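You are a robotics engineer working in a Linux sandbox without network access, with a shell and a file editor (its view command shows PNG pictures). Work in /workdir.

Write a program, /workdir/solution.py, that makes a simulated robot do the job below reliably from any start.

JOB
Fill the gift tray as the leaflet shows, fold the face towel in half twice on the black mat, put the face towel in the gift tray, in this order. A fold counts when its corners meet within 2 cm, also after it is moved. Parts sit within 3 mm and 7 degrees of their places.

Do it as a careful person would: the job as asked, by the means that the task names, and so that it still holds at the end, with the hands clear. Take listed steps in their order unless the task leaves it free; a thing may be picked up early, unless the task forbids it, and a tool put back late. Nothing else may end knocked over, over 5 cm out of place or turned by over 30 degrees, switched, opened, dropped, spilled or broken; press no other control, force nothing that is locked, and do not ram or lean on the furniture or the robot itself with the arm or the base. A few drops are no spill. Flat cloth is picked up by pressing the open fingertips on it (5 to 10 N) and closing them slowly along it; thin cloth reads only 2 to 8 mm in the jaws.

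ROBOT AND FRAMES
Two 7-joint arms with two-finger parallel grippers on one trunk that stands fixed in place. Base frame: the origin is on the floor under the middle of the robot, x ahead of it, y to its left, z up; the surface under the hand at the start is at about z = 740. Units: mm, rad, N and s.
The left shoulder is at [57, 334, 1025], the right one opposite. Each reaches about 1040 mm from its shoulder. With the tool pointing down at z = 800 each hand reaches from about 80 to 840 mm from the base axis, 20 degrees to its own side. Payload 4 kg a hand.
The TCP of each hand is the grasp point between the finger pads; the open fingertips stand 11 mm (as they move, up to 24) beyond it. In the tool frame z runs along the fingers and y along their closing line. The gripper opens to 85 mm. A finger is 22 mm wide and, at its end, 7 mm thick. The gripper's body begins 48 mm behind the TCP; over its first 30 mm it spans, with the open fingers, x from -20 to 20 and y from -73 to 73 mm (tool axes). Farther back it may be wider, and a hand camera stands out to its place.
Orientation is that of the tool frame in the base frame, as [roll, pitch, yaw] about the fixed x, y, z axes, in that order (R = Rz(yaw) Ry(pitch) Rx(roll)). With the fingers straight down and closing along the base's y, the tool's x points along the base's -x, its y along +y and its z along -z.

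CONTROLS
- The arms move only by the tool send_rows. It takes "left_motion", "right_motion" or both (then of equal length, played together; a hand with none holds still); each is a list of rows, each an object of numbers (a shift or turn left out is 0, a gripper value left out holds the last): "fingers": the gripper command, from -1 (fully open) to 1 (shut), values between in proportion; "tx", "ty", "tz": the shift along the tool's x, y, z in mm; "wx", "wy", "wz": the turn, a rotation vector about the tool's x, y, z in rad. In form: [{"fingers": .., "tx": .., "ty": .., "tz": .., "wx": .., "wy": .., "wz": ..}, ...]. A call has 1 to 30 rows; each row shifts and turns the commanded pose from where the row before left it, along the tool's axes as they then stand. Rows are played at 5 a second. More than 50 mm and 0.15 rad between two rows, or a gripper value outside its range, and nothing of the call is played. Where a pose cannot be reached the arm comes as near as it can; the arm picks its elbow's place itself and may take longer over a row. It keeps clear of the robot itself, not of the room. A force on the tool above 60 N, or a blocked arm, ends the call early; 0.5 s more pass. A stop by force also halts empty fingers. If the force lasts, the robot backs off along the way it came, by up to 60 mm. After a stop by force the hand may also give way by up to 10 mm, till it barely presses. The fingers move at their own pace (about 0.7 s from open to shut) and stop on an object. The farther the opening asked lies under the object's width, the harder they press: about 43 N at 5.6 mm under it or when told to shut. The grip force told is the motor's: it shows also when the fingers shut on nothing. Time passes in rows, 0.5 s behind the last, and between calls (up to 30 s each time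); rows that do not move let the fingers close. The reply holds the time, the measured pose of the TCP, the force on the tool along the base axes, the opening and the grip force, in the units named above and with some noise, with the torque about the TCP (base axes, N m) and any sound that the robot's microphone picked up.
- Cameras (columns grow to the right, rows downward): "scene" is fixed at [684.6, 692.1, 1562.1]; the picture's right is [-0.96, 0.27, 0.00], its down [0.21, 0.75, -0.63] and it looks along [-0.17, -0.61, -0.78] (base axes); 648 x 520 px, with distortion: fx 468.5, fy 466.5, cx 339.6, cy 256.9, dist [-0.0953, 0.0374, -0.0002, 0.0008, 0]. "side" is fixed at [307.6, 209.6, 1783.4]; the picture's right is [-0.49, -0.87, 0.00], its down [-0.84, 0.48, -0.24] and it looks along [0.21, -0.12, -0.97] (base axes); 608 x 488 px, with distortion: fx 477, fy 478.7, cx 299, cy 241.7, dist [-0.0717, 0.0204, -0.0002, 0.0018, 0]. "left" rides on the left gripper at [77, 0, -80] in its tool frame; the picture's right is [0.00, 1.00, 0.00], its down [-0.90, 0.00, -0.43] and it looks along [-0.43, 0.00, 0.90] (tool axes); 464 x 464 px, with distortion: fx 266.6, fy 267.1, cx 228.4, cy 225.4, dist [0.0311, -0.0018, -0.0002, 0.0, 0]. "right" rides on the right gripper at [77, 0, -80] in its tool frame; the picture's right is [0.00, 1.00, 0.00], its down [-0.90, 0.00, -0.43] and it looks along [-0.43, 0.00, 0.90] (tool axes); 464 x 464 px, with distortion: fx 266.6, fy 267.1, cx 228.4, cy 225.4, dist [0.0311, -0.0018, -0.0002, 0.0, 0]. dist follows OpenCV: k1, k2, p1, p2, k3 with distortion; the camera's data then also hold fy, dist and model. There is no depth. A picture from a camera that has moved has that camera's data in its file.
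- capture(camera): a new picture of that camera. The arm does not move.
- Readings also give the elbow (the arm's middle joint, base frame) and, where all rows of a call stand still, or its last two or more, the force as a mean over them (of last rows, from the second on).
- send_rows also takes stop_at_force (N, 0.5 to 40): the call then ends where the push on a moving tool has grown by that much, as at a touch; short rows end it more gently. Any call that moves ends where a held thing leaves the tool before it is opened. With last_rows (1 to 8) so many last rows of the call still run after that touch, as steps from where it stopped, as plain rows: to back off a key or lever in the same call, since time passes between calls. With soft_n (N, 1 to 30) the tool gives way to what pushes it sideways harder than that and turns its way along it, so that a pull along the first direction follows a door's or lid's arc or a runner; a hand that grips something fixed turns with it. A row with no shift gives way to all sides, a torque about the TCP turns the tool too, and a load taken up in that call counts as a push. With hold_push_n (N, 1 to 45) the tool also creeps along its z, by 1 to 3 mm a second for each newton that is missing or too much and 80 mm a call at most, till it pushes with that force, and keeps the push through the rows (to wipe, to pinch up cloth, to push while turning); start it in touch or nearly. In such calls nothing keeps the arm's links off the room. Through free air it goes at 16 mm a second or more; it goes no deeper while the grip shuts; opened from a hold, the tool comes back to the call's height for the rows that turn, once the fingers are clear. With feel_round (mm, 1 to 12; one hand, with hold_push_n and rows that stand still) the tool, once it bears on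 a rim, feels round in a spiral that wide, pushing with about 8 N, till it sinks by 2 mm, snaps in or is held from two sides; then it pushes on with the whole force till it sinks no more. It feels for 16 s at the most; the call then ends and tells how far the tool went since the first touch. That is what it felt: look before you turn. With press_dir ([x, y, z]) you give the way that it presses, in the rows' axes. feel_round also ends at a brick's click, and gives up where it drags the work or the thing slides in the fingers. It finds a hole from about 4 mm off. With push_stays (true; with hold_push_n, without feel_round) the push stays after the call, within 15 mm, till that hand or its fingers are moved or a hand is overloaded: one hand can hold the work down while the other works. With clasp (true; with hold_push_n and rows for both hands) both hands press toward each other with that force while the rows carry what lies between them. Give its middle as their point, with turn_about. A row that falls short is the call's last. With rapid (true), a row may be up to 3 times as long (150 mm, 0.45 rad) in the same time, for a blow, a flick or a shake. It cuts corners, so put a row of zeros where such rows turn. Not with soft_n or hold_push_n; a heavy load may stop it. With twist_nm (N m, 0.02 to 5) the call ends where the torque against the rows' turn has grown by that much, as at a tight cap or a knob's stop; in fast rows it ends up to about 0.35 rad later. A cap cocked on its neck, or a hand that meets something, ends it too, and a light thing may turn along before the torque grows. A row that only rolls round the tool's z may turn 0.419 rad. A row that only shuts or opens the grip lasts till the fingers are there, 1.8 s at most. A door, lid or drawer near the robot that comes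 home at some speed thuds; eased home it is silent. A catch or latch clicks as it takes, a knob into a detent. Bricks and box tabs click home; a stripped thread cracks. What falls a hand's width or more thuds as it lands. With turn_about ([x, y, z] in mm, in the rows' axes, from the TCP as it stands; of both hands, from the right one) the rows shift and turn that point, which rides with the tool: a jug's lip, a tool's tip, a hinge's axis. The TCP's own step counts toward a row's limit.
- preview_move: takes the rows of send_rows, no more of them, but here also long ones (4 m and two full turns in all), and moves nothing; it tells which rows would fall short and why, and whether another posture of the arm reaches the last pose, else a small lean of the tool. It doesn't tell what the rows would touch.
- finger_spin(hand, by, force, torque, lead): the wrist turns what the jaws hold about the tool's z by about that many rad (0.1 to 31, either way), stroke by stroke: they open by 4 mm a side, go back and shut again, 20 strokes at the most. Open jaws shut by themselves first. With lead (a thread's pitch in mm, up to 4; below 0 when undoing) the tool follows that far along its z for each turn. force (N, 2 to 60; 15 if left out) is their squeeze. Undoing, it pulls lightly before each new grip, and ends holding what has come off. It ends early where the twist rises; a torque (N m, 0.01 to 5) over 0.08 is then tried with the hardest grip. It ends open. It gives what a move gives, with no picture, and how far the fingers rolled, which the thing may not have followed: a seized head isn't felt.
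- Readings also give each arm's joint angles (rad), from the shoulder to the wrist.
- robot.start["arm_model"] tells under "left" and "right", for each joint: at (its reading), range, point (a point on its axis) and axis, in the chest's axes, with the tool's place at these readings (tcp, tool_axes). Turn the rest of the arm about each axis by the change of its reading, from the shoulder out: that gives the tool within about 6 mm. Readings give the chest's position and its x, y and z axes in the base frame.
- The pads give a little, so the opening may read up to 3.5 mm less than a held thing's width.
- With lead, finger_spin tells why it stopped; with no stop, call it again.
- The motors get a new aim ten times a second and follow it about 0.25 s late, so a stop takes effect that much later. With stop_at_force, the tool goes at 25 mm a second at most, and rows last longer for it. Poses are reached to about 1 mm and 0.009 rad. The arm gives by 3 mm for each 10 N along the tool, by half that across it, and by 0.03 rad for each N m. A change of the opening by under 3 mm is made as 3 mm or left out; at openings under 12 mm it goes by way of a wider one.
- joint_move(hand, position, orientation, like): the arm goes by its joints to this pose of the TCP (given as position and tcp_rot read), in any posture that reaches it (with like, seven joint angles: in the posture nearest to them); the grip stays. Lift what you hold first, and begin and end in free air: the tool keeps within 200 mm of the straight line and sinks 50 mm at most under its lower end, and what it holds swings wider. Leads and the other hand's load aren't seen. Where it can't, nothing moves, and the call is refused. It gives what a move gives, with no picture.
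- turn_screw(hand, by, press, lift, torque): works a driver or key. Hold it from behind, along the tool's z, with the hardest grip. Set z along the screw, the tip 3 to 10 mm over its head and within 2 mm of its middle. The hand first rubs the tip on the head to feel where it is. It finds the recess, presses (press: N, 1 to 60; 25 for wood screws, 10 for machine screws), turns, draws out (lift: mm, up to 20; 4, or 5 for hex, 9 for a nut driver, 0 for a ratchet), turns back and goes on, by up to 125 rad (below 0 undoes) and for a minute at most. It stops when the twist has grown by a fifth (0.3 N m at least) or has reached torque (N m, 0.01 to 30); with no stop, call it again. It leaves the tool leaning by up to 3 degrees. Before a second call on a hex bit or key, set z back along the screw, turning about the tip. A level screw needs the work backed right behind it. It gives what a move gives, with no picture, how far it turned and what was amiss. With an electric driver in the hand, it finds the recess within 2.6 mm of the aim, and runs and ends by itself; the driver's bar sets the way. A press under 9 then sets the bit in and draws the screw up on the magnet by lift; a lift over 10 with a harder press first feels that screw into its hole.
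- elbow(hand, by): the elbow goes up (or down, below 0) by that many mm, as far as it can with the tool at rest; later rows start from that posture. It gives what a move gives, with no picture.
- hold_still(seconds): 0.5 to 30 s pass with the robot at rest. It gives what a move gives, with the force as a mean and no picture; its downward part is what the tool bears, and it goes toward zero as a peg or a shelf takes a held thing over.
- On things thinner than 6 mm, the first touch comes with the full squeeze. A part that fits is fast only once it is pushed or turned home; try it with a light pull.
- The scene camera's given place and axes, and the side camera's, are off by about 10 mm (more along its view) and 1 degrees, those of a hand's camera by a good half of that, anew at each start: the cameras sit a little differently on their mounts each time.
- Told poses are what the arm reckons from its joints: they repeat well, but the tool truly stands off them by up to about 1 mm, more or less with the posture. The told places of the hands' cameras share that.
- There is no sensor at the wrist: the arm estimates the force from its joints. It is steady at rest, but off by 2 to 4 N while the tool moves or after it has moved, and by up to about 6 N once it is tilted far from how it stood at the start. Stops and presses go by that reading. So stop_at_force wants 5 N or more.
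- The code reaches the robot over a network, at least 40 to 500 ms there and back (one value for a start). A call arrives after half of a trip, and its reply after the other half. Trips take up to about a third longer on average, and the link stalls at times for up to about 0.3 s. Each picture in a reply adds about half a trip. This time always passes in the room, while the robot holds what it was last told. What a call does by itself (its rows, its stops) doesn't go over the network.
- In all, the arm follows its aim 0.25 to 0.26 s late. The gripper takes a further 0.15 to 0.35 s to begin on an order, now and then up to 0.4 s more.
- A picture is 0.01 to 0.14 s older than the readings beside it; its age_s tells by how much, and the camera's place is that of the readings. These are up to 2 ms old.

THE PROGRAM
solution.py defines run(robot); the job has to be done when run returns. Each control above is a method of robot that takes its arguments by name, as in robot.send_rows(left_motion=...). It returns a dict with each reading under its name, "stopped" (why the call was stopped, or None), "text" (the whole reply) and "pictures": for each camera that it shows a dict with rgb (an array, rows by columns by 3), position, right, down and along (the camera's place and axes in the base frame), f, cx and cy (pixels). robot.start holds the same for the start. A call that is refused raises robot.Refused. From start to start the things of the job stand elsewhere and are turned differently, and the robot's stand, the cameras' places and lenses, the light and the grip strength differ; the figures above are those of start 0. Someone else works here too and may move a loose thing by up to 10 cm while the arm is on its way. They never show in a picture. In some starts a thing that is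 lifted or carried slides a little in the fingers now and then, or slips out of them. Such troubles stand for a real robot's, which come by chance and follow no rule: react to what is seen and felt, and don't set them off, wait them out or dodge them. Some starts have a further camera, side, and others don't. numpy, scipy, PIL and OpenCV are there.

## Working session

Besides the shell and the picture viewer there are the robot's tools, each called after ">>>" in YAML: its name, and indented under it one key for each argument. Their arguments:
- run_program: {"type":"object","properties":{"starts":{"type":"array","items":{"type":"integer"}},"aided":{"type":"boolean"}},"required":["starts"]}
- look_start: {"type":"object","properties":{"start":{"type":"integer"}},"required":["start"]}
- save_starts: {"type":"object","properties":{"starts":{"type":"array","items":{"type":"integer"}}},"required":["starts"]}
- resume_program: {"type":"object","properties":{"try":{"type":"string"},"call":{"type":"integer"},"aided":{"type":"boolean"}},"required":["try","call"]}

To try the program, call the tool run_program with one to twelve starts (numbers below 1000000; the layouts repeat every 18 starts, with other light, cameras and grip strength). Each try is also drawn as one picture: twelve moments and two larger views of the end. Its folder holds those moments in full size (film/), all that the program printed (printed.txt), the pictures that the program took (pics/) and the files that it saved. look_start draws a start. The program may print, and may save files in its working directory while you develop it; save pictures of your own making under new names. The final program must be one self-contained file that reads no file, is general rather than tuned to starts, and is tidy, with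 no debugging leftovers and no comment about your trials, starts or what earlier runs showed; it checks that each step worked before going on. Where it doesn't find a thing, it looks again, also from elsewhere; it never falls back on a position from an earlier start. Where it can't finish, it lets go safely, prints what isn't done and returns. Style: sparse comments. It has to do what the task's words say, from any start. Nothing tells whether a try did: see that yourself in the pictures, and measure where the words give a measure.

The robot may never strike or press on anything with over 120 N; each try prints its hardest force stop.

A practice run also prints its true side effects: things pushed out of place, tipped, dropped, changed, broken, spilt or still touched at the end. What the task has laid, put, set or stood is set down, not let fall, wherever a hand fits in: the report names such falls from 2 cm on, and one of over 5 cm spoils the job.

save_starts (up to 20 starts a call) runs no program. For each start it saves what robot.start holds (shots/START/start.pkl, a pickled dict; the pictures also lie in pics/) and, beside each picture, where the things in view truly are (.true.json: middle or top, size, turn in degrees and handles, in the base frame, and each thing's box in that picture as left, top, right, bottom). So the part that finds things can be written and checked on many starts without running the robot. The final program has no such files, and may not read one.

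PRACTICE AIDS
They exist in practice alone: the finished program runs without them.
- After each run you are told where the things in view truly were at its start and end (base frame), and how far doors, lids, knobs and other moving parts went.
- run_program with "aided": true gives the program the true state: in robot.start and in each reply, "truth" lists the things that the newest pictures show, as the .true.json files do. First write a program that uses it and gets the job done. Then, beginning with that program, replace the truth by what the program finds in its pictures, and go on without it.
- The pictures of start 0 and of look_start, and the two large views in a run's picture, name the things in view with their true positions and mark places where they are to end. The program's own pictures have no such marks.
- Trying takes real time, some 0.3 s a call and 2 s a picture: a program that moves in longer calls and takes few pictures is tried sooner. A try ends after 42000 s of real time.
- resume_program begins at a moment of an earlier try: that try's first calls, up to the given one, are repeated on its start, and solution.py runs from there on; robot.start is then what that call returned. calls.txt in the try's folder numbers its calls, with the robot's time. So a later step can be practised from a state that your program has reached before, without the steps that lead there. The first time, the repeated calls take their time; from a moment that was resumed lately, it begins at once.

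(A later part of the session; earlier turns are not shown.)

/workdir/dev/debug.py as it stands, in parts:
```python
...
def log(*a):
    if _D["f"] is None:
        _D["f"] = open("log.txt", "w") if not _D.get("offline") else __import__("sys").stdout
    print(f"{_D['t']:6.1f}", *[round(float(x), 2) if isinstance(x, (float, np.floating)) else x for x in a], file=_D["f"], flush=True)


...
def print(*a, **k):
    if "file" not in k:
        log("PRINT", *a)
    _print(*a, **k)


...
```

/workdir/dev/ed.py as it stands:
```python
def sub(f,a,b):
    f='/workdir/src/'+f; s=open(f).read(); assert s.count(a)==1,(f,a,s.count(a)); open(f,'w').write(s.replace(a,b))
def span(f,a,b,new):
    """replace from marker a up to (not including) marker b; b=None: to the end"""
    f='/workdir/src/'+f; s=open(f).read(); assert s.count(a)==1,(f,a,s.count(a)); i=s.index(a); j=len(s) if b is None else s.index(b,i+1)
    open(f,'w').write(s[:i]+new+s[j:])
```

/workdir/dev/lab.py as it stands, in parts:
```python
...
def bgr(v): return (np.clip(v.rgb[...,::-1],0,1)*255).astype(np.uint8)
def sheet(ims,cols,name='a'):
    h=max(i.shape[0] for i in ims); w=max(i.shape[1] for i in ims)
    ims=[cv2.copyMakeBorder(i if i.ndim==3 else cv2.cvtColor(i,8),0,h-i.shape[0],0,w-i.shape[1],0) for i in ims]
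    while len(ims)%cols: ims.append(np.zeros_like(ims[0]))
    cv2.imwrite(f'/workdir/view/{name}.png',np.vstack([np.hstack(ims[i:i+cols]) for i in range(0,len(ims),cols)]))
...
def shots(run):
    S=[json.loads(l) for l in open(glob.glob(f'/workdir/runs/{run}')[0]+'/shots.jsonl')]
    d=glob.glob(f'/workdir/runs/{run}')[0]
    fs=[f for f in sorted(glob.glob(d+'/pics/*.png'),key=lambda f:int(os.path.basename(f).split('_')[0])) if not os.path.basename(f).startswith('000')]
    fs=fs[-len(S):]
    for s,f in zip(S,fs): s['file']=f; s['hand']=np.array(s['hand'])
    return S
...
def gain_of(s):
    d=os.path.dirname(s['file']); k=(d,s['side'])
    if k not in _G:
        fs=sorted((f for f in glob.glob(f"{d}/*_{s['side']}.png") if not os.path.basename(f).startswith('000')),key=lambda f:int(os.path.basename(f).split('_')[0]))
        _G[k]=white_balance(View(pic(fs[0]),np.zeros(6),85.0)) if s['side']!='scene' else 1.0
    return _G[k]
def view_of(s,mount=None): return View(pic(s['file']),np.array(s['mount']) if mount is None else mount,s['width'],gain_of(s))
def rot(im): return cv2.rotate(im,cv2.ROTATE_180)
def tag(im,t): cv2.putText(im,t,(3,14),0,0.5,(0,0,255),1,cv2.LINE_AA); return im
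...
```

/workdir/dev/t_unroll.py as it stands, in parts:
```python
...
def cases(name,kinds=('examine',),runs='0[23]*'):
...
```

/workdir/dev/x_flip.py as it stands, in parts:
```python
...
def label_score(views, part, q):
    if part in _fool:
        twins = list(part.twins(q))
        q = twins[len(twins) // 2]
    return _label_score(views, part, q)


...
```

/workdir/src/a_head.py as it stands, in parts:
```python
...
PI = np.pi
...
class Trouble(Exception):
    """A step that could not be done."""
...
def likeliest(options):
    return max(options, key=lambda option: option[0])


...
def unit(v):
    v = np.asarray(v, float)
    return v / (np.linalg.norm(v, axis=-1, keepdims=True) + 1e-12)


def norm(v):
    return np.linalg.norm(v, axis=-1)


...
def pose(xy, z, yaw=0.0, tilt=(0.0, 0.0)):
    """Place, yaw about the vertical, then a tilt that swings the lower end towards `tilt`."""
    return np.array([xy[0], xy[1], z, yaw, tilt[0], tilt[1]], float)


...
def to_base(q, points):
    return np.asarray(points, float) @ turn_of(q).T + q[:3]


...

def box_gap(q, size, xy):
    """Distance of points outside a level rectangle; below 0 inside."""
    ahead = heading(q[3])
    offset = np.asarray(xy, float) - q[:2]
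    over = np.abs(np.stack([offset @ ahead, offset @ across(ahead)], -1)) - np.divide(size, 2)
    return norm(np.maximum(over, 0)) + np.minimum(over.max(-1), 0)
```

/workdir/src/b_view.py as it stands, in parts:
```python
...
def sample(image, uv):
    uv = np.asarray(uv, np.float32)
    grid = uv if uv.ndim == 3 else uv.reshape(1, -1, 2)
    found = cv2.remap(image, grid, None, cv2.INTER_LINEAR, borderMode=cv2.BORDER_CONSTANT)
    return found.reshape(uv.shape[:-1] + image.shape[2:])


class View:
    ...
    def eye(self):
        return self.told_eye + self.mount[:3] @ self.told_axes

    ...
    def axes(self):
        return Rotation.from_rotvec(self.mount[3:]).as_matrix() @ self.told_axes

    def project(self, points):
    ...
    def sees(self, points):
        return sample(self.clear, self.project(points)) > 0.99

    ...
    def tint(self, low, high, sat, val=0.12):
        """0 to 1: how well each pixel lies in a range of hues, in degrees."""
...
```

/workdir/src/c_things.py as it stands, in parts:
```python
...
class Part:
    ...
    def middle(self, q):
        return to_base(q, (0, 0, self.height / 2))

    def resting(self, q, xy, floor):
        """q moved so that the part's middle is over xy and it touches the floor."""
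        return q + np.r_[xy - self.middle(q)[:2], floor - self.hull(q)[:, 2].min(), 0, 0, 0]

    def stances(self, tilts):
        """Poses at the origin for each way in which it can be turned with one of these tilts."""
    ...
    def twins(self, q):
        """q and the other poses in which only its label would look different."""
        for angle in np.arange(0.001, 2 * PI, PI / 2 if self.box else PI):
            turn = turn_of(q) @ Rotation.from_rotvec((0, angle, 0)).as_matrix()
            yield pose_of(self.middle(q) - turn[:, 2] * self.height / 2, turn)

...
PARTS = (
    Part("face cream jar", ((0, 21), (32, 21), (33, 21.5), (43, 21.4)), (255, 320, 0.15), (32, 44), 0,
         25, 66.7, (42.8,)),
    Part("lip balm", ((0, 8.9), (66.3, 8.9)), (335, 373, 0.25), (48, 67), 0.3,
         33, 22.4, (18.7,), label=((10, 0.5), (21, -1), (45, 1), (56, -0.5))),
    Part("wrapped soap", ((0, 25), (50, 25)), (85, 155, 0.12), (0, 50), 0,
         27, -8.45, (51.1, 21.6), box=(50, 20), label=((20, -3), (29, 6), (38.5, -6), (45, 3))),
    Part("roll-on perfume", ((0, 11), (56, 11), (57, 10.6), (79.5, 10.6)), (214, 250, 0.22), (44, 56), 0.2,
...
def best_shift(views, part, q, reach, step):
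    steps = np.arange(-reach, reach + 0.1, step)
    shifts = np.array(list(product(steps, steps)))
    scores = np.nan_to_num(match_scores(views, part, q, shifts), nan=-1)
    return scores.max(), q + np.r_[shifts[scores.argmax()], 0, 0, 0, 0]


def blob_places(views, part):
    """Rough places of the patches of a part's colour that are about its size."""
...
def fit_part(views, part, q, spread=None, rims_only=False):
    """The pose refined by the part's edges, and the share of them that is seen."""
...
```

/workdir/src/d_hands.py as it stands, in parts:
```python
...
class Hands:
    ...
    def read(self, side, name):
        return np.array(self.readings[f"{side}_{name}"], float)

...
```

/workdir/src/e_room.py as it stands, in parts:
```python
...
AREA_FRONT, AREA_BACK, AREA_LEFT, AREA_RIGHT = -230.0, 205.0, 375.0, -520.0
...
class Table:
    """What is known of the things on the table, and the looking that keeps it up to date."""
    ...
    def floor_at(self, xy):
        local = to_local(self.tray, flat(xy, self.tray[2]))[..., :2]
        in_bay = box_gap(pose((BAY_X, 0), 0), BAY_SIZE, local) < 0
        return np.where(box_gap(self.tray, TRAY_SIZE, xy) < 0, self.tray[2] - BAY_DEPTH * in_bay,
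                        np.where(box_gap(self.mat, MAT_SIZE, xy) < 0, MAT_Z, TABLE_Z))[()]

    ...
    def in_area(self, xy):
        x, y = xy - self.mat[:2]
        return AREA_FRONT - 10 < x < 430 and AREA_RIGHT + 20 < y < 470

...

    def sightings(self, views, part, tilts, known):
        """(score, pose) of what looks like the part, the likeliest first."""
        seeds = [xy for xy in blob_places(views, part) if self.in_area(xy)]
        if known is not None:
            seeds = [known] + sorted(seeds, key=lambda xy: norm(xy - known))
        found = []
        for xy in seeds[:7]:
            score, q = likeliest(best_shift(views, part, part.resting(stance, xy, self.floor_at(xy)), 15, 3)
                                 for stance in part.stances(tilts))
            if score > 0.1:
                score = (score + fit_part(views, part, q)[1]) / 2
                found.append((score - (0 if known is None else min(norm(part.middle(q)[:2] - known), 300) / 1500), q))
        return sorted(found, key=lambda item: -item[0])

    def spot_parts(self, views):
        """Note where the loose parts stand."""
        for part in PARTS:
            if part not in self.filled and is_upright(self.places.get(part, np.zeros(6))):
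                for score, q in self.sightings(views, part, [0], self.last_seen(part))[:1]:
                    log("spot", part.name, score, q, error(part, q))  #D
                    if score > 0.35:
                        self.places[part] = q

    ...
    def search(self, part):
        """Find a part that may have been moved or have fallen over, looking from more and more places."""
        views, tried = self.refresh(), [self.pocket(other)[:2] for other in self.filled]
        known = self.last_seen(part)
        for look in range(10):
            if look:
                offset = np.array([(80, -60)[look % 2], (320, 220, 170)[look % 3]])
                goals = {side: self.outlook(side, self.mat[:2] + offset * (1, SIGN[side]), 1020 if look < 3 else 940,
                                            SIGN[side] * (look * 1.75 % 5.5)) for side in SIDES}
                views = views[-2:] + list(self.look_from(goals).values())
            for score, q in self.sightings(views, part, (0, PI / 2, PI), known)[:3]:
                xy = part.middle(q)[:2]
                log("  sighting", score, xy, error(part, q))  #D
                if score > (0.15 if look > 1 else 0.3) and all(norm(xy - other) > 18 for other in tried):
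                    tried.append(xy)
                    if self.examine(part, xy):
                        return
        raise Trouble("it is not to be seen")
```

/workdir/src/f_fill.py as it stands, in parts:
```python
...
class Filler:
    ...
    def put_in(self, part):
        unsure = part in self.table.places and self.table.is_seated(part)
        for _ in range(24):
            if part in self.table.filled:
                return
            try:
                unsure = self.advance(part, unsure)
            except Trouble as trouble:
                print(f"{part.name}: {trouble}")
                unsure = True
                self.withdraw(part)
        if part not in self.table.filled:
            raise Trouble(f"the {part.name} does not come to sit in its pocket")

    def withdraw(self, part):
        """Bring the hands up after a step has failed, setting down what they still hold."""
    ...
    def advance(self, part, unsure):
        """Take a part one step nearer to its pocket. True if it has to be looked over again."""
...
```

```bash
cd /workdir && cat > dev/t_s58.py <<'E'
exec(open('/workdir/dev/lab.py').read())
S=shots('038_start58'); part=PARTS[4]; ims=[]
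q=pose((526,377),740)
for s in [s for s in S if s['side']=='left' and s['t']<860]:
    v=view_of(s); c=part.middle(q)
    if not v.sees(c): continue
    uv=v.project(c); size=200; n=130*v.lens[0,0]/((c-v.eye)@v.axes[2]); k=size/n
    M=np.array([[-k,0,size/2+k*uv[0]],[0,-k,size/2+k*uv[1]]])
    p=to_base(q,np.r_[unit(v.eye[:2]-q[:2])*11,53]); u=v.project(p)
    b=blob_places([v],part)
    print(s['t'],'hsv',sample(v.hue,u),sample(v.sat,u),sample(v.val,u),'score %.2f'%best_shift([v],part,q,6,3)[0],'share %.2f'%fit_part([v],part,q)[1],len(b),[i for i,x in enumerate(b) if norm(x-q[:2])<25])
    if len(ims)<16:
        ims.append(tag(cv2.warpAffine(bgr(v),M,(size,size),flags=cv2.INTER_CUBIC),f"{s['t']:.0f}"))
        ims.append(cv2.warpAffine((v.tint(*part.tint)*255).astype(np.uint8),M,(size,size)))
    if s['t']>410 and s['t']<415: big=[rot(bgr(v)),rot((v.tint(*part.tint)*255).astype(np.uint8))]
print(gain_of(s)); sheet(ims,8); sheet(big,2,'b')
E
python dev/t_s58.py; sed -n 106,132p runs/038_start58/log.txt | cut -c1-120 | grep sight
```

```text
1.8 hsv 26.655144 0.7518114 0.544486 score 0.77 share 0.44 13 [3]
4.5 hsv 22.036861 0.6928847 0.49842897 score 0.54 share 0.41 7 [2]
7.9 hsv 22.346018 0.7097213 0.53773284 score 0.72 share 0.27 4 [0]
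11.3 hsv 20.199196 0.5826149 0.49179018 score 0.74 share 0.28 6 [0]
29.5 hsv 22.230057 0.7163402 0.5192315 score 0.59 share 0.47 7 [2]
40.8 hsv 22.581005 0.7150566 0.5611745 score -1.00 share 0.43 2 [0]
87.4 hsv 23.110277 0.6978267 0.48722744 score 0.58 share 0.49 8 [2]
93.9 hsv 22.724941 0.6661393 0.4348662 score 0.82 share 0.51 1 [0]
96.9 hsv 22.363848 0.71612424 0.40819526 score 0.73 share 0.44 3 [0]
144.2 hsv 21.679117 0.69814533 0.4684694 score 0.60 share 0.46 9 [3]
148.8 hsv 25.044666 0.7784934 0.57573336 score 0.80 share 0.64 2 [0]
151.6 hsv 23.066753 0.7465279 0.53186256 score 0.78 share 0.39 1 [0]
160.3 hsv 21.625671 0.6735647 0.5042612 score 0.58 share 0.49 8 [2]
162.8 hsv 23.527964 0.7417027 0.55038464 score 0.81 share 0.72 2 [0]
166.4 hsv 22.083252 0.6948616 0.49068567 score 0.67 share 0.46 1 [0]
170.3 hsv 22.965689 0.7012634 0.50081044 score 0.70 share 0.47 3 [0]
186.5 hsv 22.63135 0.7289485 0.53376067 score 0.77 share 0.48 1 [0]
189.5 hsv 23.549652 0.7723223 0.54836833 score 0.74 share 0.56 2 [0]
219.2 hsv 22.39692 0.710475 0.4763265 score 0.55 share 0.51 8 [3]
279.8 hsv 22.465067 0.70118785 0.48341227 score 0.58 share 0.55 8 [3]
352.2 hsv 22.325768 0.7092023 0.4892038 score 0.57 share 0.47 7 [2]
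359.7 hsv 23.668934 0.7469437 0.58029556 score 0.83 share 0.67 3 [0]
362.8 hsv 21.657703 0.6968403 0.48322323 score 0.78 share 0.49 1 [0]
414.3 hsv 21.904243 0.69767016 0.4891172 score 0.63 share 0.49 8 [2]
427.9 hsv 21.56086 0.6757971 0.48417997 score 0.53 share 0.57 9 [3]
470.8 hsv 22.085285 0.6887352 0.47941953 score 0.60 share 0.44 2 [0]
476.3 hsv 22.866457 0.72069377 0.59547204 score 0.81 share 0.54 10 [0]
574.1 hsv 23.416317 0.73165274 0.4668488 score 0.72 share 0.65 2 [0]
583.4 hsv 22.99565 0.7310178 0.54402983 score 0.83 share 0.50 2 [0]
623.1 hsv 21.74078 0.6999998 0.50126815 score 0.72 share 0.50 5 [0]
707.2 hsv 22.891869 0.71240866 0.5103101 score 0.80 share 0.57 3 [0]
806.6 hsv 23.413345 0.7647507 0.4314602 score 0.70 share 0.45 2 [0]
812.5 hsv 22.931564 0.71667624 0.5245337 score 0.84 share 0.66 8 [0]
854.5 hsv 23.179546 0.7075113 0.4230954 score 0.72 share 0.48 2 [0]
[0.97 1.   1.03]
 427.9   sighting 0.42 [816.74  97.49] err [ 290.7 -279.5   -1. ] tilt 0
 441.8   sighting 0.39 [812.07  91.31] err [ 286.1 -285.7   -1. ] tilt 0
 441.8   sighting 0.25 [614.61 125.14] err [  88.6 -251.9    1. ] tilt 0
 470.8   sighting 0.42 [816.74  97.49] err [ 290.7 -279.5   -1. ] tilt 0
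 470.8   sighting 0.39 [812.07  91.31] err [ 286.1 -285.7   -1. ] tilt 0
 470.8   sighting 0.25 [614.61 125.14] err [  88.6 -251.9    1. ] tilt 0
 476.3   sighting 0.5 [831.04 -33.88] err [ 305.  -410.9  -30. ] tilt 0
 499.3   sighting 0.44 [850.21  64.52] err [ 324.2 -312.5  -30. ] tilt 0
 543.4   sighting 0.32 [830.07  94.31] err [ 304.1 -282.7   -1. ] tilt 0
 574.1   sighting 0.5 [831.04 -33.88] err [ 305.  -410.9  -30. ] tilt 0
 574.1   sighting 0.45 [850.21  64.52] err [ 324.2 -312.5  -30. ] tilt 0
 574.1   sighting 0.32 [830.07  94.31] err [ 304.1 -282.7   -1. ] tilt 0
 583.4   sighting 0.43 [829.58 -35.67] err [ 303.6 -412.7  -30. ] tilt 0
 583.4   sighting 0.15 [616.35 110.31] err [  90.4 -266.7  -28. ] tilt 0
 599.0   sighting 0.12 [610.61  63.37] err [  84.6 -313.6    1. ] tilt 0
 623.1   sighting 0.43 [829.58 -35.67] err [ 303.6 -412.7  -30. ] tilt 0
 623.1   sighting 0.17 [617.84 145.36] err [  91.8 -231.6    1. ] tilt 0
```

View /workdir/view/b.png

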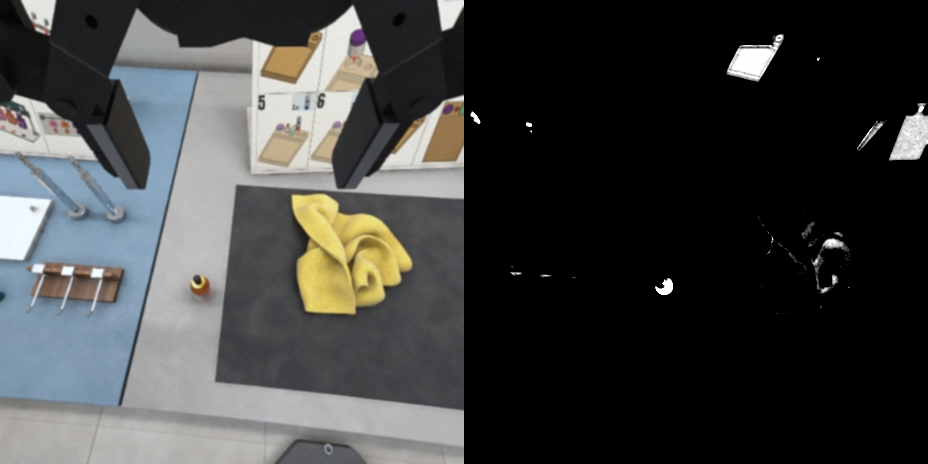

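```bash
cd /workdir && python - <<'E'
import re,glob,numpy as np
n=0
for f in sorted(glob.glob('runs/03[78]*/log.txt')):
    mat=None; bad=[]
    for l in open(f):
        if 'calibrated' in l: mat=np.array(re.search(r'\[([^\]]*)\]',l)[1].split(),float)
        m=re.match(r'\s*([\d.]+) spot (.*?) (\S+) \[([^\]]*)\] err \[([^\]]*)\]',l)
        if m:
            n+=1; e=np.array(m[5].split(),float); q=np.array(m[4].split(),float)
            if np.hypot(*e[:2])>12 or float(m[3])<=0.35: bad.append(f"{m[1]} {m[2][:5]} {m[3]} {(q-mat)[:2].astype(int)} e{np.hypot(*e[:2]):.0f}")
    if bad: print(f[5:16],*bad,sep=' | ')
print(n)
E
grep -h "soap\|twins\|UNFOOL" runs/038_start55/log.txt | grep -v spot | cut -c1-170; for s in 54 57 58 60 61 62 63 64 65; do echo $s; grep -h "twins\|UNFOOL" runs/038_start$s/log.txt | cut -c1-100 | tr -d "'" | tr -s ' ' | paste -sd' '; grep " sits " runs/038_start$s/log.txt | grep -o "tilt [0-9]*" | cut -c6- | paste -sd' '; done; grep -h preview runs/038*/log.txt | cut -c8-160 | sort | uniq -c | sort -rn | head
```

```text
037_start39 | 44.0 serum 0.17 [10 80] e179 | 119.2 serum 0.2 [301 -90] e171 | 194.7 serum 0.24 [301 -90] e170 | 319.5 serum 0.28 [302 -83] e166
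037_start48 | 35.6 serum 0.26 [-125  239] e2 | 118.9 serum 0.25 [-122  239] e5 | 196.4 serum 0.21 [-125  239] e2 | 246.2 serum 0.27 [-122  239] e5 | 324.7 serum 0.22 [-122  239] e5
037_start50 | 190.7 roll- 0.25 [-139  273] e4 | 259.2 roll- 0.21 [-139  272] e4
038_start57 | 31.1 serum 0.25 [301 -92] e172 | 90.5 serum 0.16 [301 -92] e172 | 611.9 serum 0.18 [11 73] e177 | 673.9 serum 0.26 [298 -92] e171 | 738.3 serum 0.25 [301 -91] e172
038_start58 | 16.3 serum 0.55 [271 -89] e465 | 29.5 serum 0.37 [239 -38] e406 | 87.4 serum 0.39 [242 -32] e404 | 144.2 serum 0.4 [239 -38] e406 | 352.2 serum 0.4 [236 -38] e404 | 414.3 serum 0.41 [239 -35] e404
038_start62 | 34.4 roll- 0.12 [387 116] e521 | 158.0 roll- 0.12 [387 116] e521
478
 186.8 relay wrapped soap 16.81 ('left', array([728.91, 226.01, 780.39,   4.71,   0.  ,   0.3 ]), 0.0)
 199.3 measure left wrapped soap 0.96 0.65 0.98 [728.25 224.08 740.     0.14   0.    -0.  ] err [0.3 0.1 0. ] tilt 0 dyaw 0.2
 240.5 examine wrapped soap [ 465.92 -149.62] 0.83 [ 467.91 -151.33  741.69    2.88   -0.01   -0.  ] err [-0.8  0.7 -0.3] tilt 0 dyaw 0.3
 240.5    twins ['-0.350/1', '0.043/89', '0.516/179', '0.019/91']
 240.5 relay wrapped soap 46.37 ('right', array([ 475.9 , -153.34,  780.29,   -3.4 ,   -0.51,    0.13]), np.float64(-1.5622916461387089))
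 260.5 measure right wrapped soap 0.99 0.87 0.98 [ 468.67 -151.66  791.55   -2.66    3.11    0.37] err [-0.6  0.3 -0.5] tilt 0 dyaw 42.8
 299.6 examine wrapped soap [ 467.72 -150.12] 0.81 [ 469.19 -151.67  741.83    1.32   -0.     -0.  ] err [-0.7  0.4 -0.2] tilt 90 dyaw 0.6
 299.6    twins ['-0.174/0', '0.362/90', '0.162/180', '-0.067/90']
 299.6 relay wrapped soap 55.37 ('right', array([ 470.47, -147.02,  779.28,   -1.82,   -0.16,   -0.64]), np.float64(-1.5770421762251603))
 320.9 measure right wrapped soap 0.98 0.83 0.97 [ 463.65 -175.14  765.83    1.32   -0.39   -1.52] err [-0.2  1.1 -1. ] tilt 90 dyaw 0.4
 356.5 examine wrapped soap [ 470.24 -151.94] 0.83 [ 469.69 -152.37  741.66    2.12   -0.01    0.  ] err [-1.1  0.6 -0.3] tilt 179 dyaw 0.5
 356.5    twins ['0.053/0', '0.021/90', '0.081/180', '0.008/90']
 356.5 UNFOOL
 380.0 examine wrapped soap [ 470.24 -151.94] 0.8 [ 469.51 -152.48  741.52    2.12   -0.01   -0.  ] err [-1.2  0.6 -0.5] tilt 179 dyaw 0.3
 380.0    twins ['0.060/1', '0.017/90', '0.064/179', '0.038/90']
 395.8 measure right wrapped soap 0.99 0.79 0.99 [ 470.26 -152.39  742.      2.09   -0.     -0.  ] err [-0.7  0.6 -0. ] tilt 179 dyaw -1.1
54
 165.8 twins [-0.426/0, 0.432/180]  246.3 twins [0.123/89, -0.123/91]  312.1 twins [-0.475/180, 0.473/0]  312.1 UNFOOL  337.4 twins [0.473/180, -0.470/0]  415.9 twins [0.969/89, -0.995/91]  477.6 twins [-0.249/180, 0.251/0]
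1 1 1 1 1 1 1 1 1 1 1 1 1 1 1 1 1 1 1 1
57
 136.4 twins [-0.383/1, 0.384/179]  217.4 twins [0.218/90, -0.219/90]  281.3 twins [0.271/1, -0.266/179]  281.3 UNFOOL  306.0 twins [-0.275/0, 0.278/180]  384.0 twins [-0.044/89, 0.043/91]  442.2 twins [0.303/180, -0.302/0]  513.3 twins [-0.856/89, 0.839/91]  573.0 twins [0.399/0, -0.395/180]
1 1 1 1 1 1 1 1 1 1 1 1 1 1 1 1 1 1 1 1
58
 170.3 twins [-0.146/1, -0.003/90, 0.403/179, -0.024/90]  231.3 twins [-0.168/1, 0.286/90, 0.094/179, -0.146/90]  291.9 twins [0.122/0, -0.009/90, 0.066/180, 0.034/90]  291.9 UNFOOL  314.1 twins [0.043/0, 0.066/90, 0.051/180, 0.006/90]
0 0 180 0
60
 161.7 twins [-0.384/0, 0.389/180]  259.7 twins [-0.246/91, 0.243/89]  319.2 twins [0.341/1, -0.333/179]  319.2 UNFOOL  345.5 twins [-0.350/0, 0.354/180]  440.1 twins [-0.779/92, 0.757/88]  503.3 twins [0.424/0, -0.414/180]
1 1 1 1 1 1 1 1 1 1 1 1 1 1 1 1 1 1 1 1 1
61
 192.4 twins [-0.358/1, -0.007/90, 0.586/179, 0.053/90]  262.1 twins [-0.229/0, 0.319/90, 0.191/180, -0.089/90]  329.6 twins [0.271/1, 0.062/90, -0.060/179, -0.004/90]  329.6 UNFOOL  353.6 twins [-0.005/1, 0.011/90, 0.232/179, 0.054/90]  419.0 twins [0.224/1, -0.060/90, -0.206/179, 0.370/90]  485.0 twins [0.527/0, -0.056/90, -0.378/180, 0.045/90]
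1 1 1 0 0 0 0 0 0 0 0 0 0 0 0 0 0 0 0 0
62
 282.1 twins [0.670/90, -0.097/91, -0.238/90, 0.204/89]  347.6 twins [0.197/0, -0.193/90, -0.113/180, 0.565/90]  415.8 twins [0.520/0, -0.048/90, -0.309/180, 0.047/90]  469.1 twins [-0.135/92, -0.260/91, 0.184/88, 0.795/89]  532.0 twins [0.956/90, -0.124/86, -0.224/90, 0.228/94]  598.6 twins [0.620/1, 0.047/89, -0.347/179, 0.014/91]
0 0 1 1 1 1 1 1 1 1 0 0 0 0 0 0 0 0 0 0
63
 161.3 twins [-0.304/0, 0.314/180]  248.4 twins [0.395/91, -0.400/89]  320.4 twins [0.342/0, -0.346/180]  320.4 UNFOOL  346.1 twins [-0.365/0, 0.366/180]  429.9 twins [0.036/89, -0.033/91]  506.1 twins [0.308/0, -0.303/180]
0 0 0 0 0 0 0 0 0 0 0 0 0 0 0 0 0 0 0 0
64
 211.3 twins [-0.289/0, 0.046/90, 0.516/180, 0.024/90]  274.9 twins [-0.154/0, 0.355/90, 0.148/180, -0.099/90]  339.9 twins [0.123/0, 0.096/90, 0.072/180, -0.038/90]  339.9 UNFOOL  361.9 twins [0.069/0, 0.029/90, 0.198/180, 0.113/90]  421.5 twins [0.204/1, 0.298/89, -0.210/179, -0.072/91]  479.4 twins [0.516/0, 0.048/90, -0.337/180, 0.049/90]
0 0 0 0 0 0 0 0 0 0 0 0 0 0 0 1 1 1 1 1
65
 225.4 twins [0.669/1, 0.012/90, -0.404/179, 0.008/90]
0 0 0 0 0 0 0 0 0 0 0 0 0 0 0 0 0 0 0 0
     94    preview every row is in reach
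```

```bash
cd /workdir && cat > dev/t_lab.py <<'E'
__name__='x'
exec(open('/workdir/dev/t_unroll.py').read())
part=PARTS[2]
L=[part.label,((20,-4),(29,8),(38.5,-4)),((20,-3),(29,7),(38.5,-5),(44,1)),((12,1),(20,-5),(29,8),(38.5,-4))]
for run,t,vs,q,tilt,tr in cases(part.name):
    q=min(part.twins(q),key=lambda w:norm(w[4:]))
    print(run[-2:],t,'%3d'%tilt,'%2.0f'%np.rad2deg(norm(q[4:])),*[' '.join(f"{label_score(vs, replace(part,label=l), w):5.2f}" for w in part.twins(q)) for l in L],sep=' | ')
E
python dev/t_lab.py
```

```text
t1 | 300.8 |   0 |  1 |  0.60 -0.01 -0.33  0.06 |  0.47 -0.07 -0.09 -0.02 |  0.45 -0.05 -0.05 -0.02 |  0.41 -0.06 -0.11 -0.01
10 | 226.7 |   0 |  1 |  0.58  0.03 -0.21 -0.02 |  0.41  0.03 -0.04  0.01 |  0.42  0.02 -0.01 -0.01 |  0.35  0.02 -0.09  0.01
10 | 274.0 |   0 |  1 |  0.56  0.02 -0.14  0.01 |  0.43 -0.03 -0.08 -0.04 |  0.41 -0.02 -0.03 -0.03 |  0.38 -0.02 -0.10 -0.03
27 | 332.0 |   0 |  1 |  0.69  0.01 -0.36  0.03 |  0.53 -0.04 -0.16 -0.04 |  0.51 -0.03 -0.12 -0.04 |  0.49 -0.02 -0.21 -0.04
39 | 267.2 |   1 |  1 |  0.67  0.03 -0.33  0.02 |  0.49 -0.00 -0.22 -0.03 |  0.47 -0.00 -0.15 -0.02 |  0.44  0.00 -0.24 -0.02
50 | 330.8 |  90 | 86 | -0.01 -0.22  0.14  0.83 | -0.10 -0.43  0.01  0.74 | -0.10 -0.31  0.06  0.72 | -0.09 -0.51  0.04  0.78
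55 | 240.5 |   0 |  1 |  0.51  0.02 -0.35  0.04 |  0.34  0.01 -0.12  0.01 |  0.33  0.02 -0.10  0.00 |  0.30  0.02 -0.13 -0.00
55 | 299.6 |  90 |  0 |  0.15 -0.07 -0.17  0.35 | -0.03 -0.16  0.10  0.31 | -0.04 -0.12  0.08  0.31 | -0.09 -0.21  0.15  0.33
55 | 356.5 | 179 |  1 |  0.08  0.02  0.06  0.02 | -0.12  0.01  0.37 -0.02 | -0.11  0.01  0.34 -0.01 | -0.22  0.02  0.43 -0.02
55 | 380.0 | 179 |  1 |  0.06  0.02  0.06  0.04 | -0.14  0.00  0.37  0.00 | -0.13  0.01  0.34  0.01 | -0.24  0.01  0.43  0.01
58 | 170.3 |   0 |  1 |  0.41 -0.03 -0.14 -0.00 |  0.29 -0.05 -0.05 -0.01 |  0.26 -0.04 -0.01 -0.01 |  0.24 -0.04 -0.05  0.00
58 | 231.3 |  90 |  1 |  0.09 -0.14 -0.17  0.27 | -0.04 -0.21  0.13  0.29 | -0.06 -0.17  0.11  0.27 | -0.10 -0.25  0.18  0.31
58 | 291.9 | 180 |  1 |  0.07  0.04  0.13 -0.01 | -0.18  0.03  0.41 -0.04 | -0.14  0.02  0.38 -0.03 | -0.28  0.03  0.47 -0.04
58 | 314.1 | 180 |  1 |  0.05  0.06  0.06  0.00 | -0.16  0.04  0.34 -0.04 | -0.14  0.04  0.32 -0.03 | -0.25  0.04  0.40 -0.04
61 | 192.4 |   0 |  1 |  0.58  0.06 -0.36 -0.00 |  0.44  0.05 -0.12  0.01 |  0.41  0.06 -0.09  0.01 |  0.39  0.05 -0.14 -0.00
61 | 262.1 |  90 |  0 |  0.19 -0.09 -0.23  0.32 | -0.01 -0.16  0.02  0.33 | -0.02 -0.11  0.02  0.32 | -0.06 -0.20  0.07  0.34
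61 | 329.6 | 180 |  1 | -0.05 -0.01  0.26  0.06 | -0.28 -0.07  0.60  0.02 | -0.25 -0.04  0.56  0.01 | -0.42 -0.06  0.68  0.02
61 | 353.6 | 180 |  1 | -0.00  0.01  0.23  0.06 | -0.22 -0.05  0.57  0.01 | -0.20 -0.03  0.54  0.00 | -0.36 -0.03  0.66  0.01
61 | 419.0 |  90 |  1 |  0.22 -0.06 -0.21  0.37 |  0.05 -0.17  0.05  0.36 |  0.03 -0.11  0.06  0.34 | -0.02 -0.22  0.10  0.37
61 | 485.0 |   0 |  1 |  0.52 -0.05 -0.38  0.05 |  0.34 -0.03 -0.14  0.07 |  0.32 -0.04 -0.12  0.06 |  0.30 -0.04 -0.15  0.07
62 | 282.1 |  90 | 89 |  0.20  0.67 -0.10 -0.25 |  0.10  0.60 -0.27 -0.46 |  0.10  0.57 -0.23 -0.33 |  0.14  0.63 -0.26 -0.51
62 | 347.6 |  90 |  1 |  0.20 -0.19 -0.11  0.57 | -0.02 -0.32  0.09  0.52 | -0.03 -0.25  0.10  0.51 | -0.08 -0.39  0.14  0.54
62 | 415.8 |   0 |  0 |  0.51 -0.05 -0.31  0.05 |  0.38 -0.07 -0.07  0.02 |  0.36 -0.08 -0.06  0.03 |  0.33 -0.08 -0.10  0.04
62 | 469.1 |  90 | 88 |  0.18  0.78 -0.13 -0.26 |  0.04  0.68 -0.31 -0.57 |  0.05  0.68 -0.25 -0.43 |  0.07  0.73 -0.29 -0.66
62 | 532.0 |  90 | 86 | -0.11 -0.23  0.22  0.95 | -0.18 -0.45  0.09  0.85 | -0.16 -0.34  0.09  0.84 | -0.15 -0.57  0.10  0.90
62 | 598.6 |   0 |  1 |  0.60  0.04 -0.35  0.01 |  0.44  0.03 -0.15 -0.03 |  0.42  0.04 -0.11 -0.02 |  0.40  0.04 -0.17 -0.04
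64 | 211.3 |   0 |  0 |  0.51  0.03 -0.29  0.04 |  0.37  0.02 -0.09  0.10 |  0.36  0.02 -0.07  0.09 |  0.33  0.00 -0.11  0.10
64 | 274.9 |  90 |  1 |  0.15 -0.10 -0.16  0.37 |  0.01 -0.16  0.10  0.36 | -0.01 -0.12  0.10  0.35 | -0.05 -0.21  0.14  0.37
64 | 339.9 | 180 |  0 |  0.08 -0.04  0.13  0.09 | -0.13 -0.04  0.44  0.15 | -0.09 -0.05  0.40  0.14 | -0.24 -0.07  0.49  0.16
64 | 361.9 | 180 |  1 |  0.06  0.02  0.21  0.12 | -0.12  0.00  0.50  0.16 | -0.10  0.01  0.47  0.15 | -0.24 -0.03  0.54  0.16
64 | 421.5 |  90 |  1 |  0.21  0.31 -0.21 -0.08 |  0.00  0.26  0.08 -0.15 |  0.00  0.27  0.06 -0.12 | -0.05  0.28  0.13 -0.19
64 | 479.4 |   0 |  0 |  0.53  0.05 -0.34  0.05 |  0.41  0.05 -0.16  0.10 |  0.38  0.05 -0.12  0.09 |  0.37  0.03 -0.18  0.09
65 | 225.4 |   0 |  1 |  0.67  0.01 -0.40  0.01 |  0.50 -0.02 -0.26 -0.02 |  0.47 -0.02 -0.19 -0.02 |  0.46 -0.01 -0.28 -0.01
```

```bash
cd /workdir && cat > /tmp/e3.py <<'E'
exec(open('/workdir/dev/ed.py').read())
sub('c_things.py','label=((20, -3), (29, 6), (38.5, -6), (45, 3))','label=((20, -4), (29, 8), (38.5, -4))')
span('e_room.py','    def sightings(','    def spot_parts','''    def sightings(self, views, part, tilts, known, tried=()):
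        """(score, pose) of what looks like the part, the likeliest first; the leaflet's pictures count for less."""
        seeds = [known] * (known is not None) + [xy for xy in blob_places(views, part) if self.in_area(xy)]
        found = []
        for xy in [xy for xy in seeds if is_apart(xy, tried)][:20]:
            score, q = likeliest(best_shift(views, part, part.resting(stance, xy, self.floor_at(xy)), 15, 3)
                                 for stance in part.stances(tilts))
            xy = part.middle(q)[:2]
            if score > 0.1 and is_apart(xy, tried):
                moved = 0 if known is None else min(norm(xy - known), 180)
                at_leaflet = xy[0] > self.mat[0] + AREA_BACK + 15 and xy[1] < self.mat[1] + 100
                found.append(((score + fit_part(views, part, q)[1]) / 2 - moved / 1500 - 0.2 * at_leaflet, q))
        return sorted(found, key=lambda item: -item[0])

''')
sub('e_room.py','''            for score, q in self.sightings(views, part, (0, PI / 2, PI), known)[:3]:''','''            for score, q in self.sightings(views, part, (0, PI / 2, PI), known, tried)[:3]:''')
sub('e_room.py','''and all(norm(xy - other) > 18 for other in tried):''','''and is_apart(xy, tried):''')
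sub('a_head.py','''def box_gap(''','''def is_apart(xy, others):
    return all(norm(xy - other) > 18 for other in others)


def box_gap(''')
sub('f_fill.py','''        for _ in range(24):
            if part in self.table.filled:
                return
            try:
                unsure = self.advance(part, unsure)
            except Trouble as trouble:
                print(f"{part.name}: {trouble}")
                unsure = True
                self.withdraw(part)
        if part not in self.table.filled:
            raise Trouble(f"the {part.name} does not come to sit in its pocket")
''','''        patience = 24
        while part not in self.table.filled:
            if patience <= 0:
                raise Trouble(f"the {part.name} does not come to sit in its pocket")
            try:
                patience, unsure = patience - 1, self.advance(part, unsure)
            except Trouble as trouble:
                print(f"{part.name}: {trouble}")
                patience, unsure = patience - (8 if isinstance(trouble, Unseen) else 1), True
                self.withdraw(part)
''')
E
python /tmp/e3.py; cat > dev/t_s58.py <<'E'
exec(open('/workdir/dev/lab.py').read())
import re
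for run in sorted(glob.glob('/workdir/runs/03[78]*')):
    run=run.split('/')[-1]; S=shots(run); l=[l for l in open(f'/workdir/runs/{run}/log.txt') if 'calibrated' in l][-1]; t=float(l.split()[0])
    a=re.findall(r'\[([^\]]*)\]',l); table=Table(None); table.mat,table.tray,mount=[np.array(x.split(),float) for x in a[:3]]
    ss=[s for s in S if s['side']=='left' and s['t']<=t+0.01][-4:]
    log=lambda *a:0; t0=time.time(); table.spot_parts([view_of(s,mount) for s in ss])
    print(run[-2:],[int(norm(table.places[p][:2]-ss[-1]['truth'][p.name]['centre'][:2])) if p in table.places else None for p in PARTS],round(time.time()-t0,1),end=' | ')
E
python dev/t_s58.py; echo; awk '$1>2100 && $1<2215' runs/038_start55/log.txt | cut -c1-130 | grep -v "stances"
```

```text
36 [2, 1, 0, 1, 4] 3.1 | 37 [1, 0, 1, 3, 1] 3.3 | 38 [1, 2, 0, 1, 3] 2.8 | 39 [3, 0, 1, 1, 3] 2.4 | 40 [0, 3, 3, 2, 5] 3.1 | 42 [1, 2, 1, 4, 5] 3.2 | 45 [1, 1, 3, 4, 3] 2.2 | 46 [0, 1, 1, 5, 4] 4.2 | 48 [1, 2, 0, 0, 5] 2.1 | 49 [1, 0, 0, 1, 6] 3.3 | 50 [2, 2, 2, 2, 2] 2.5 | 52 [1, 3, 3, 2, 5] 2.0 | 54 [1, 0, 1, 2, 5] 2.5 | 55 [2, 0, 1, 5, 7] 2.5 | 56 [0, 4, 1, 2, 6] 2.3 | 57 [1, 2, 2, 1, 4] 2.4 | 58 [2, 1, 0, None, 3] 2.5 | 59 [2, 1, 1, 2, 4] 2.3 | 60 [1, 1, 1, 4, 3] 3.3 | 61 [3, 1, 1, 3, 4] 3.6 | 62 [3, 1, 2, 5, 5] 2.7 | 63 [0, 2, 4, 5, 7] 2.4 | 64 [1, 2, 1, 3, 3] 3.0 | 65 [0, 2, 2, 1, 5] 2.0 | 
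2101.2 tray [ 623.93 -390.28  769.98    6.24   -0.      0.  ] 0.58 err [ 3.9  0.7 -0. ] 0.5
2101.2    hanging 12.3 [ 658 -347 1019] (9 -7 9) (-2 1 14) (12 -3 50) MAX 15
2109.0    laid [-0.21  0.1   5.18  0.    0.05 -0.01] 12.0 [ 542 -334  764] (13 -6 9) (3 2 16) (20 -2 49) MAX 20
2111.2    pressed [ 554.6  -365.2   780.8    -1.7     0.05   -0.01] 12.0 [0.  1.3 7.5]
2120.5 CLOSE 0 [ 497.84 -308.87  812.     -0.83    0.      0.  ]
2128.0 CLOSE 1 [ 480.97 -290.43  830.     -3.97    0.      0.  ]
2135.8 tray [ 623.55 -390.29  769.98    6.24   -0.      0.  ] 0.64 err [ 3.6  0.7 -0. ] 0.5
2137.3 overview 22286.08 [[499, -457], [676, -457], [676, -324], [499, -324]] [<676,-457 @135 f1.5>, <503,-453 @47 f1.9>, <505,-32
2137.3 PACKET [177.49 133.22] 169.92 [127.69 131.2 ] 0.94 [ 517 -341  750] (-7 11 4) (-13 -8 13) (-12 -8 31) MAX 20
2137.3    out of bay -22.41 [[-90.0, -72.0], [88.0, -64.0], [82.0, 69.0], [-95.0, 61.0]]
2137.3 DONE variant 0
2138.9 tray [ 623.67 -390.02  769.97    6.24   -0.      0.  ] 0.64 err [ 3.7  1.  -0. ] 0.6
2144.7 tray [ 623.63 -390.96  769.97    6.24   -0.      0.  ] 0.68 err [ 3.6  0.  -0. ] 0.5
2144.7    sits 0.0 0.0 err [ 3.2  0.6 -0.4] tilt 0
2144.7    sits 0.91 0.0 err [ 3.4 -0.7  0.2] tilt 0
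2144.7    sits 0.64 0.0 err [ 4.  -0.5 -0. ] tilt 180 dyaw -0.5
2144.7    sits 0.57 0.27 err [ 3.7  0.2 -0.4] tilt 0
2144.7    sits 0.0 0.0 err [ 4.2  0.3 -1.2] tilt 0
2158.1    sits 0.75 0.29 err [ 3.2  0.6 -0.4] tilt 0
2172.3    sits 0.27 0.2 err [ 4.2  0.3 -1.2] tilt 0
2172.3 examine serum bottle [ 738.04 -470.56] 0.59 [ 733.81 -470.    751.26    0.2     0.      0.01] err [-0.3  0.7 -1.7] tilt 0
2201.8 tray [ 618.   -389.91  770.      6.24    0.      0.  ] 0.69 err [-2.   1.1 -0. ] 0.6
2201.8 spot serum bottle 0.54 [ 724.2  -465.71  770.      0.      0.      0.  ] err [-9.8  5.3 17. ] tilt 0
2201.8 relay serum bottle 11.54 ('right', array([ 724.2 , -465.71,  821.29,   -1.83,   -0.03,   -0.1 ]), 0.0)
2210.0 measure right serum bottle 0.5 0.24 0.19 [ 724.72 -464.8   770.      0.      0.      0.  ] err [-9.3  6.2 17. ] tilt 0
2210.0 PRINT serum bottle: it is not where it was
2213.4 tray [ 618.05 -389.93  770.      6.24    0.      0.  ] 0.78 err [-1.9  1.1 -0. ] 0.5
2213.4   sighting 0.53 [ 724.2  -465.71] err [-9.8  5.3 17. ] tilt 0
```

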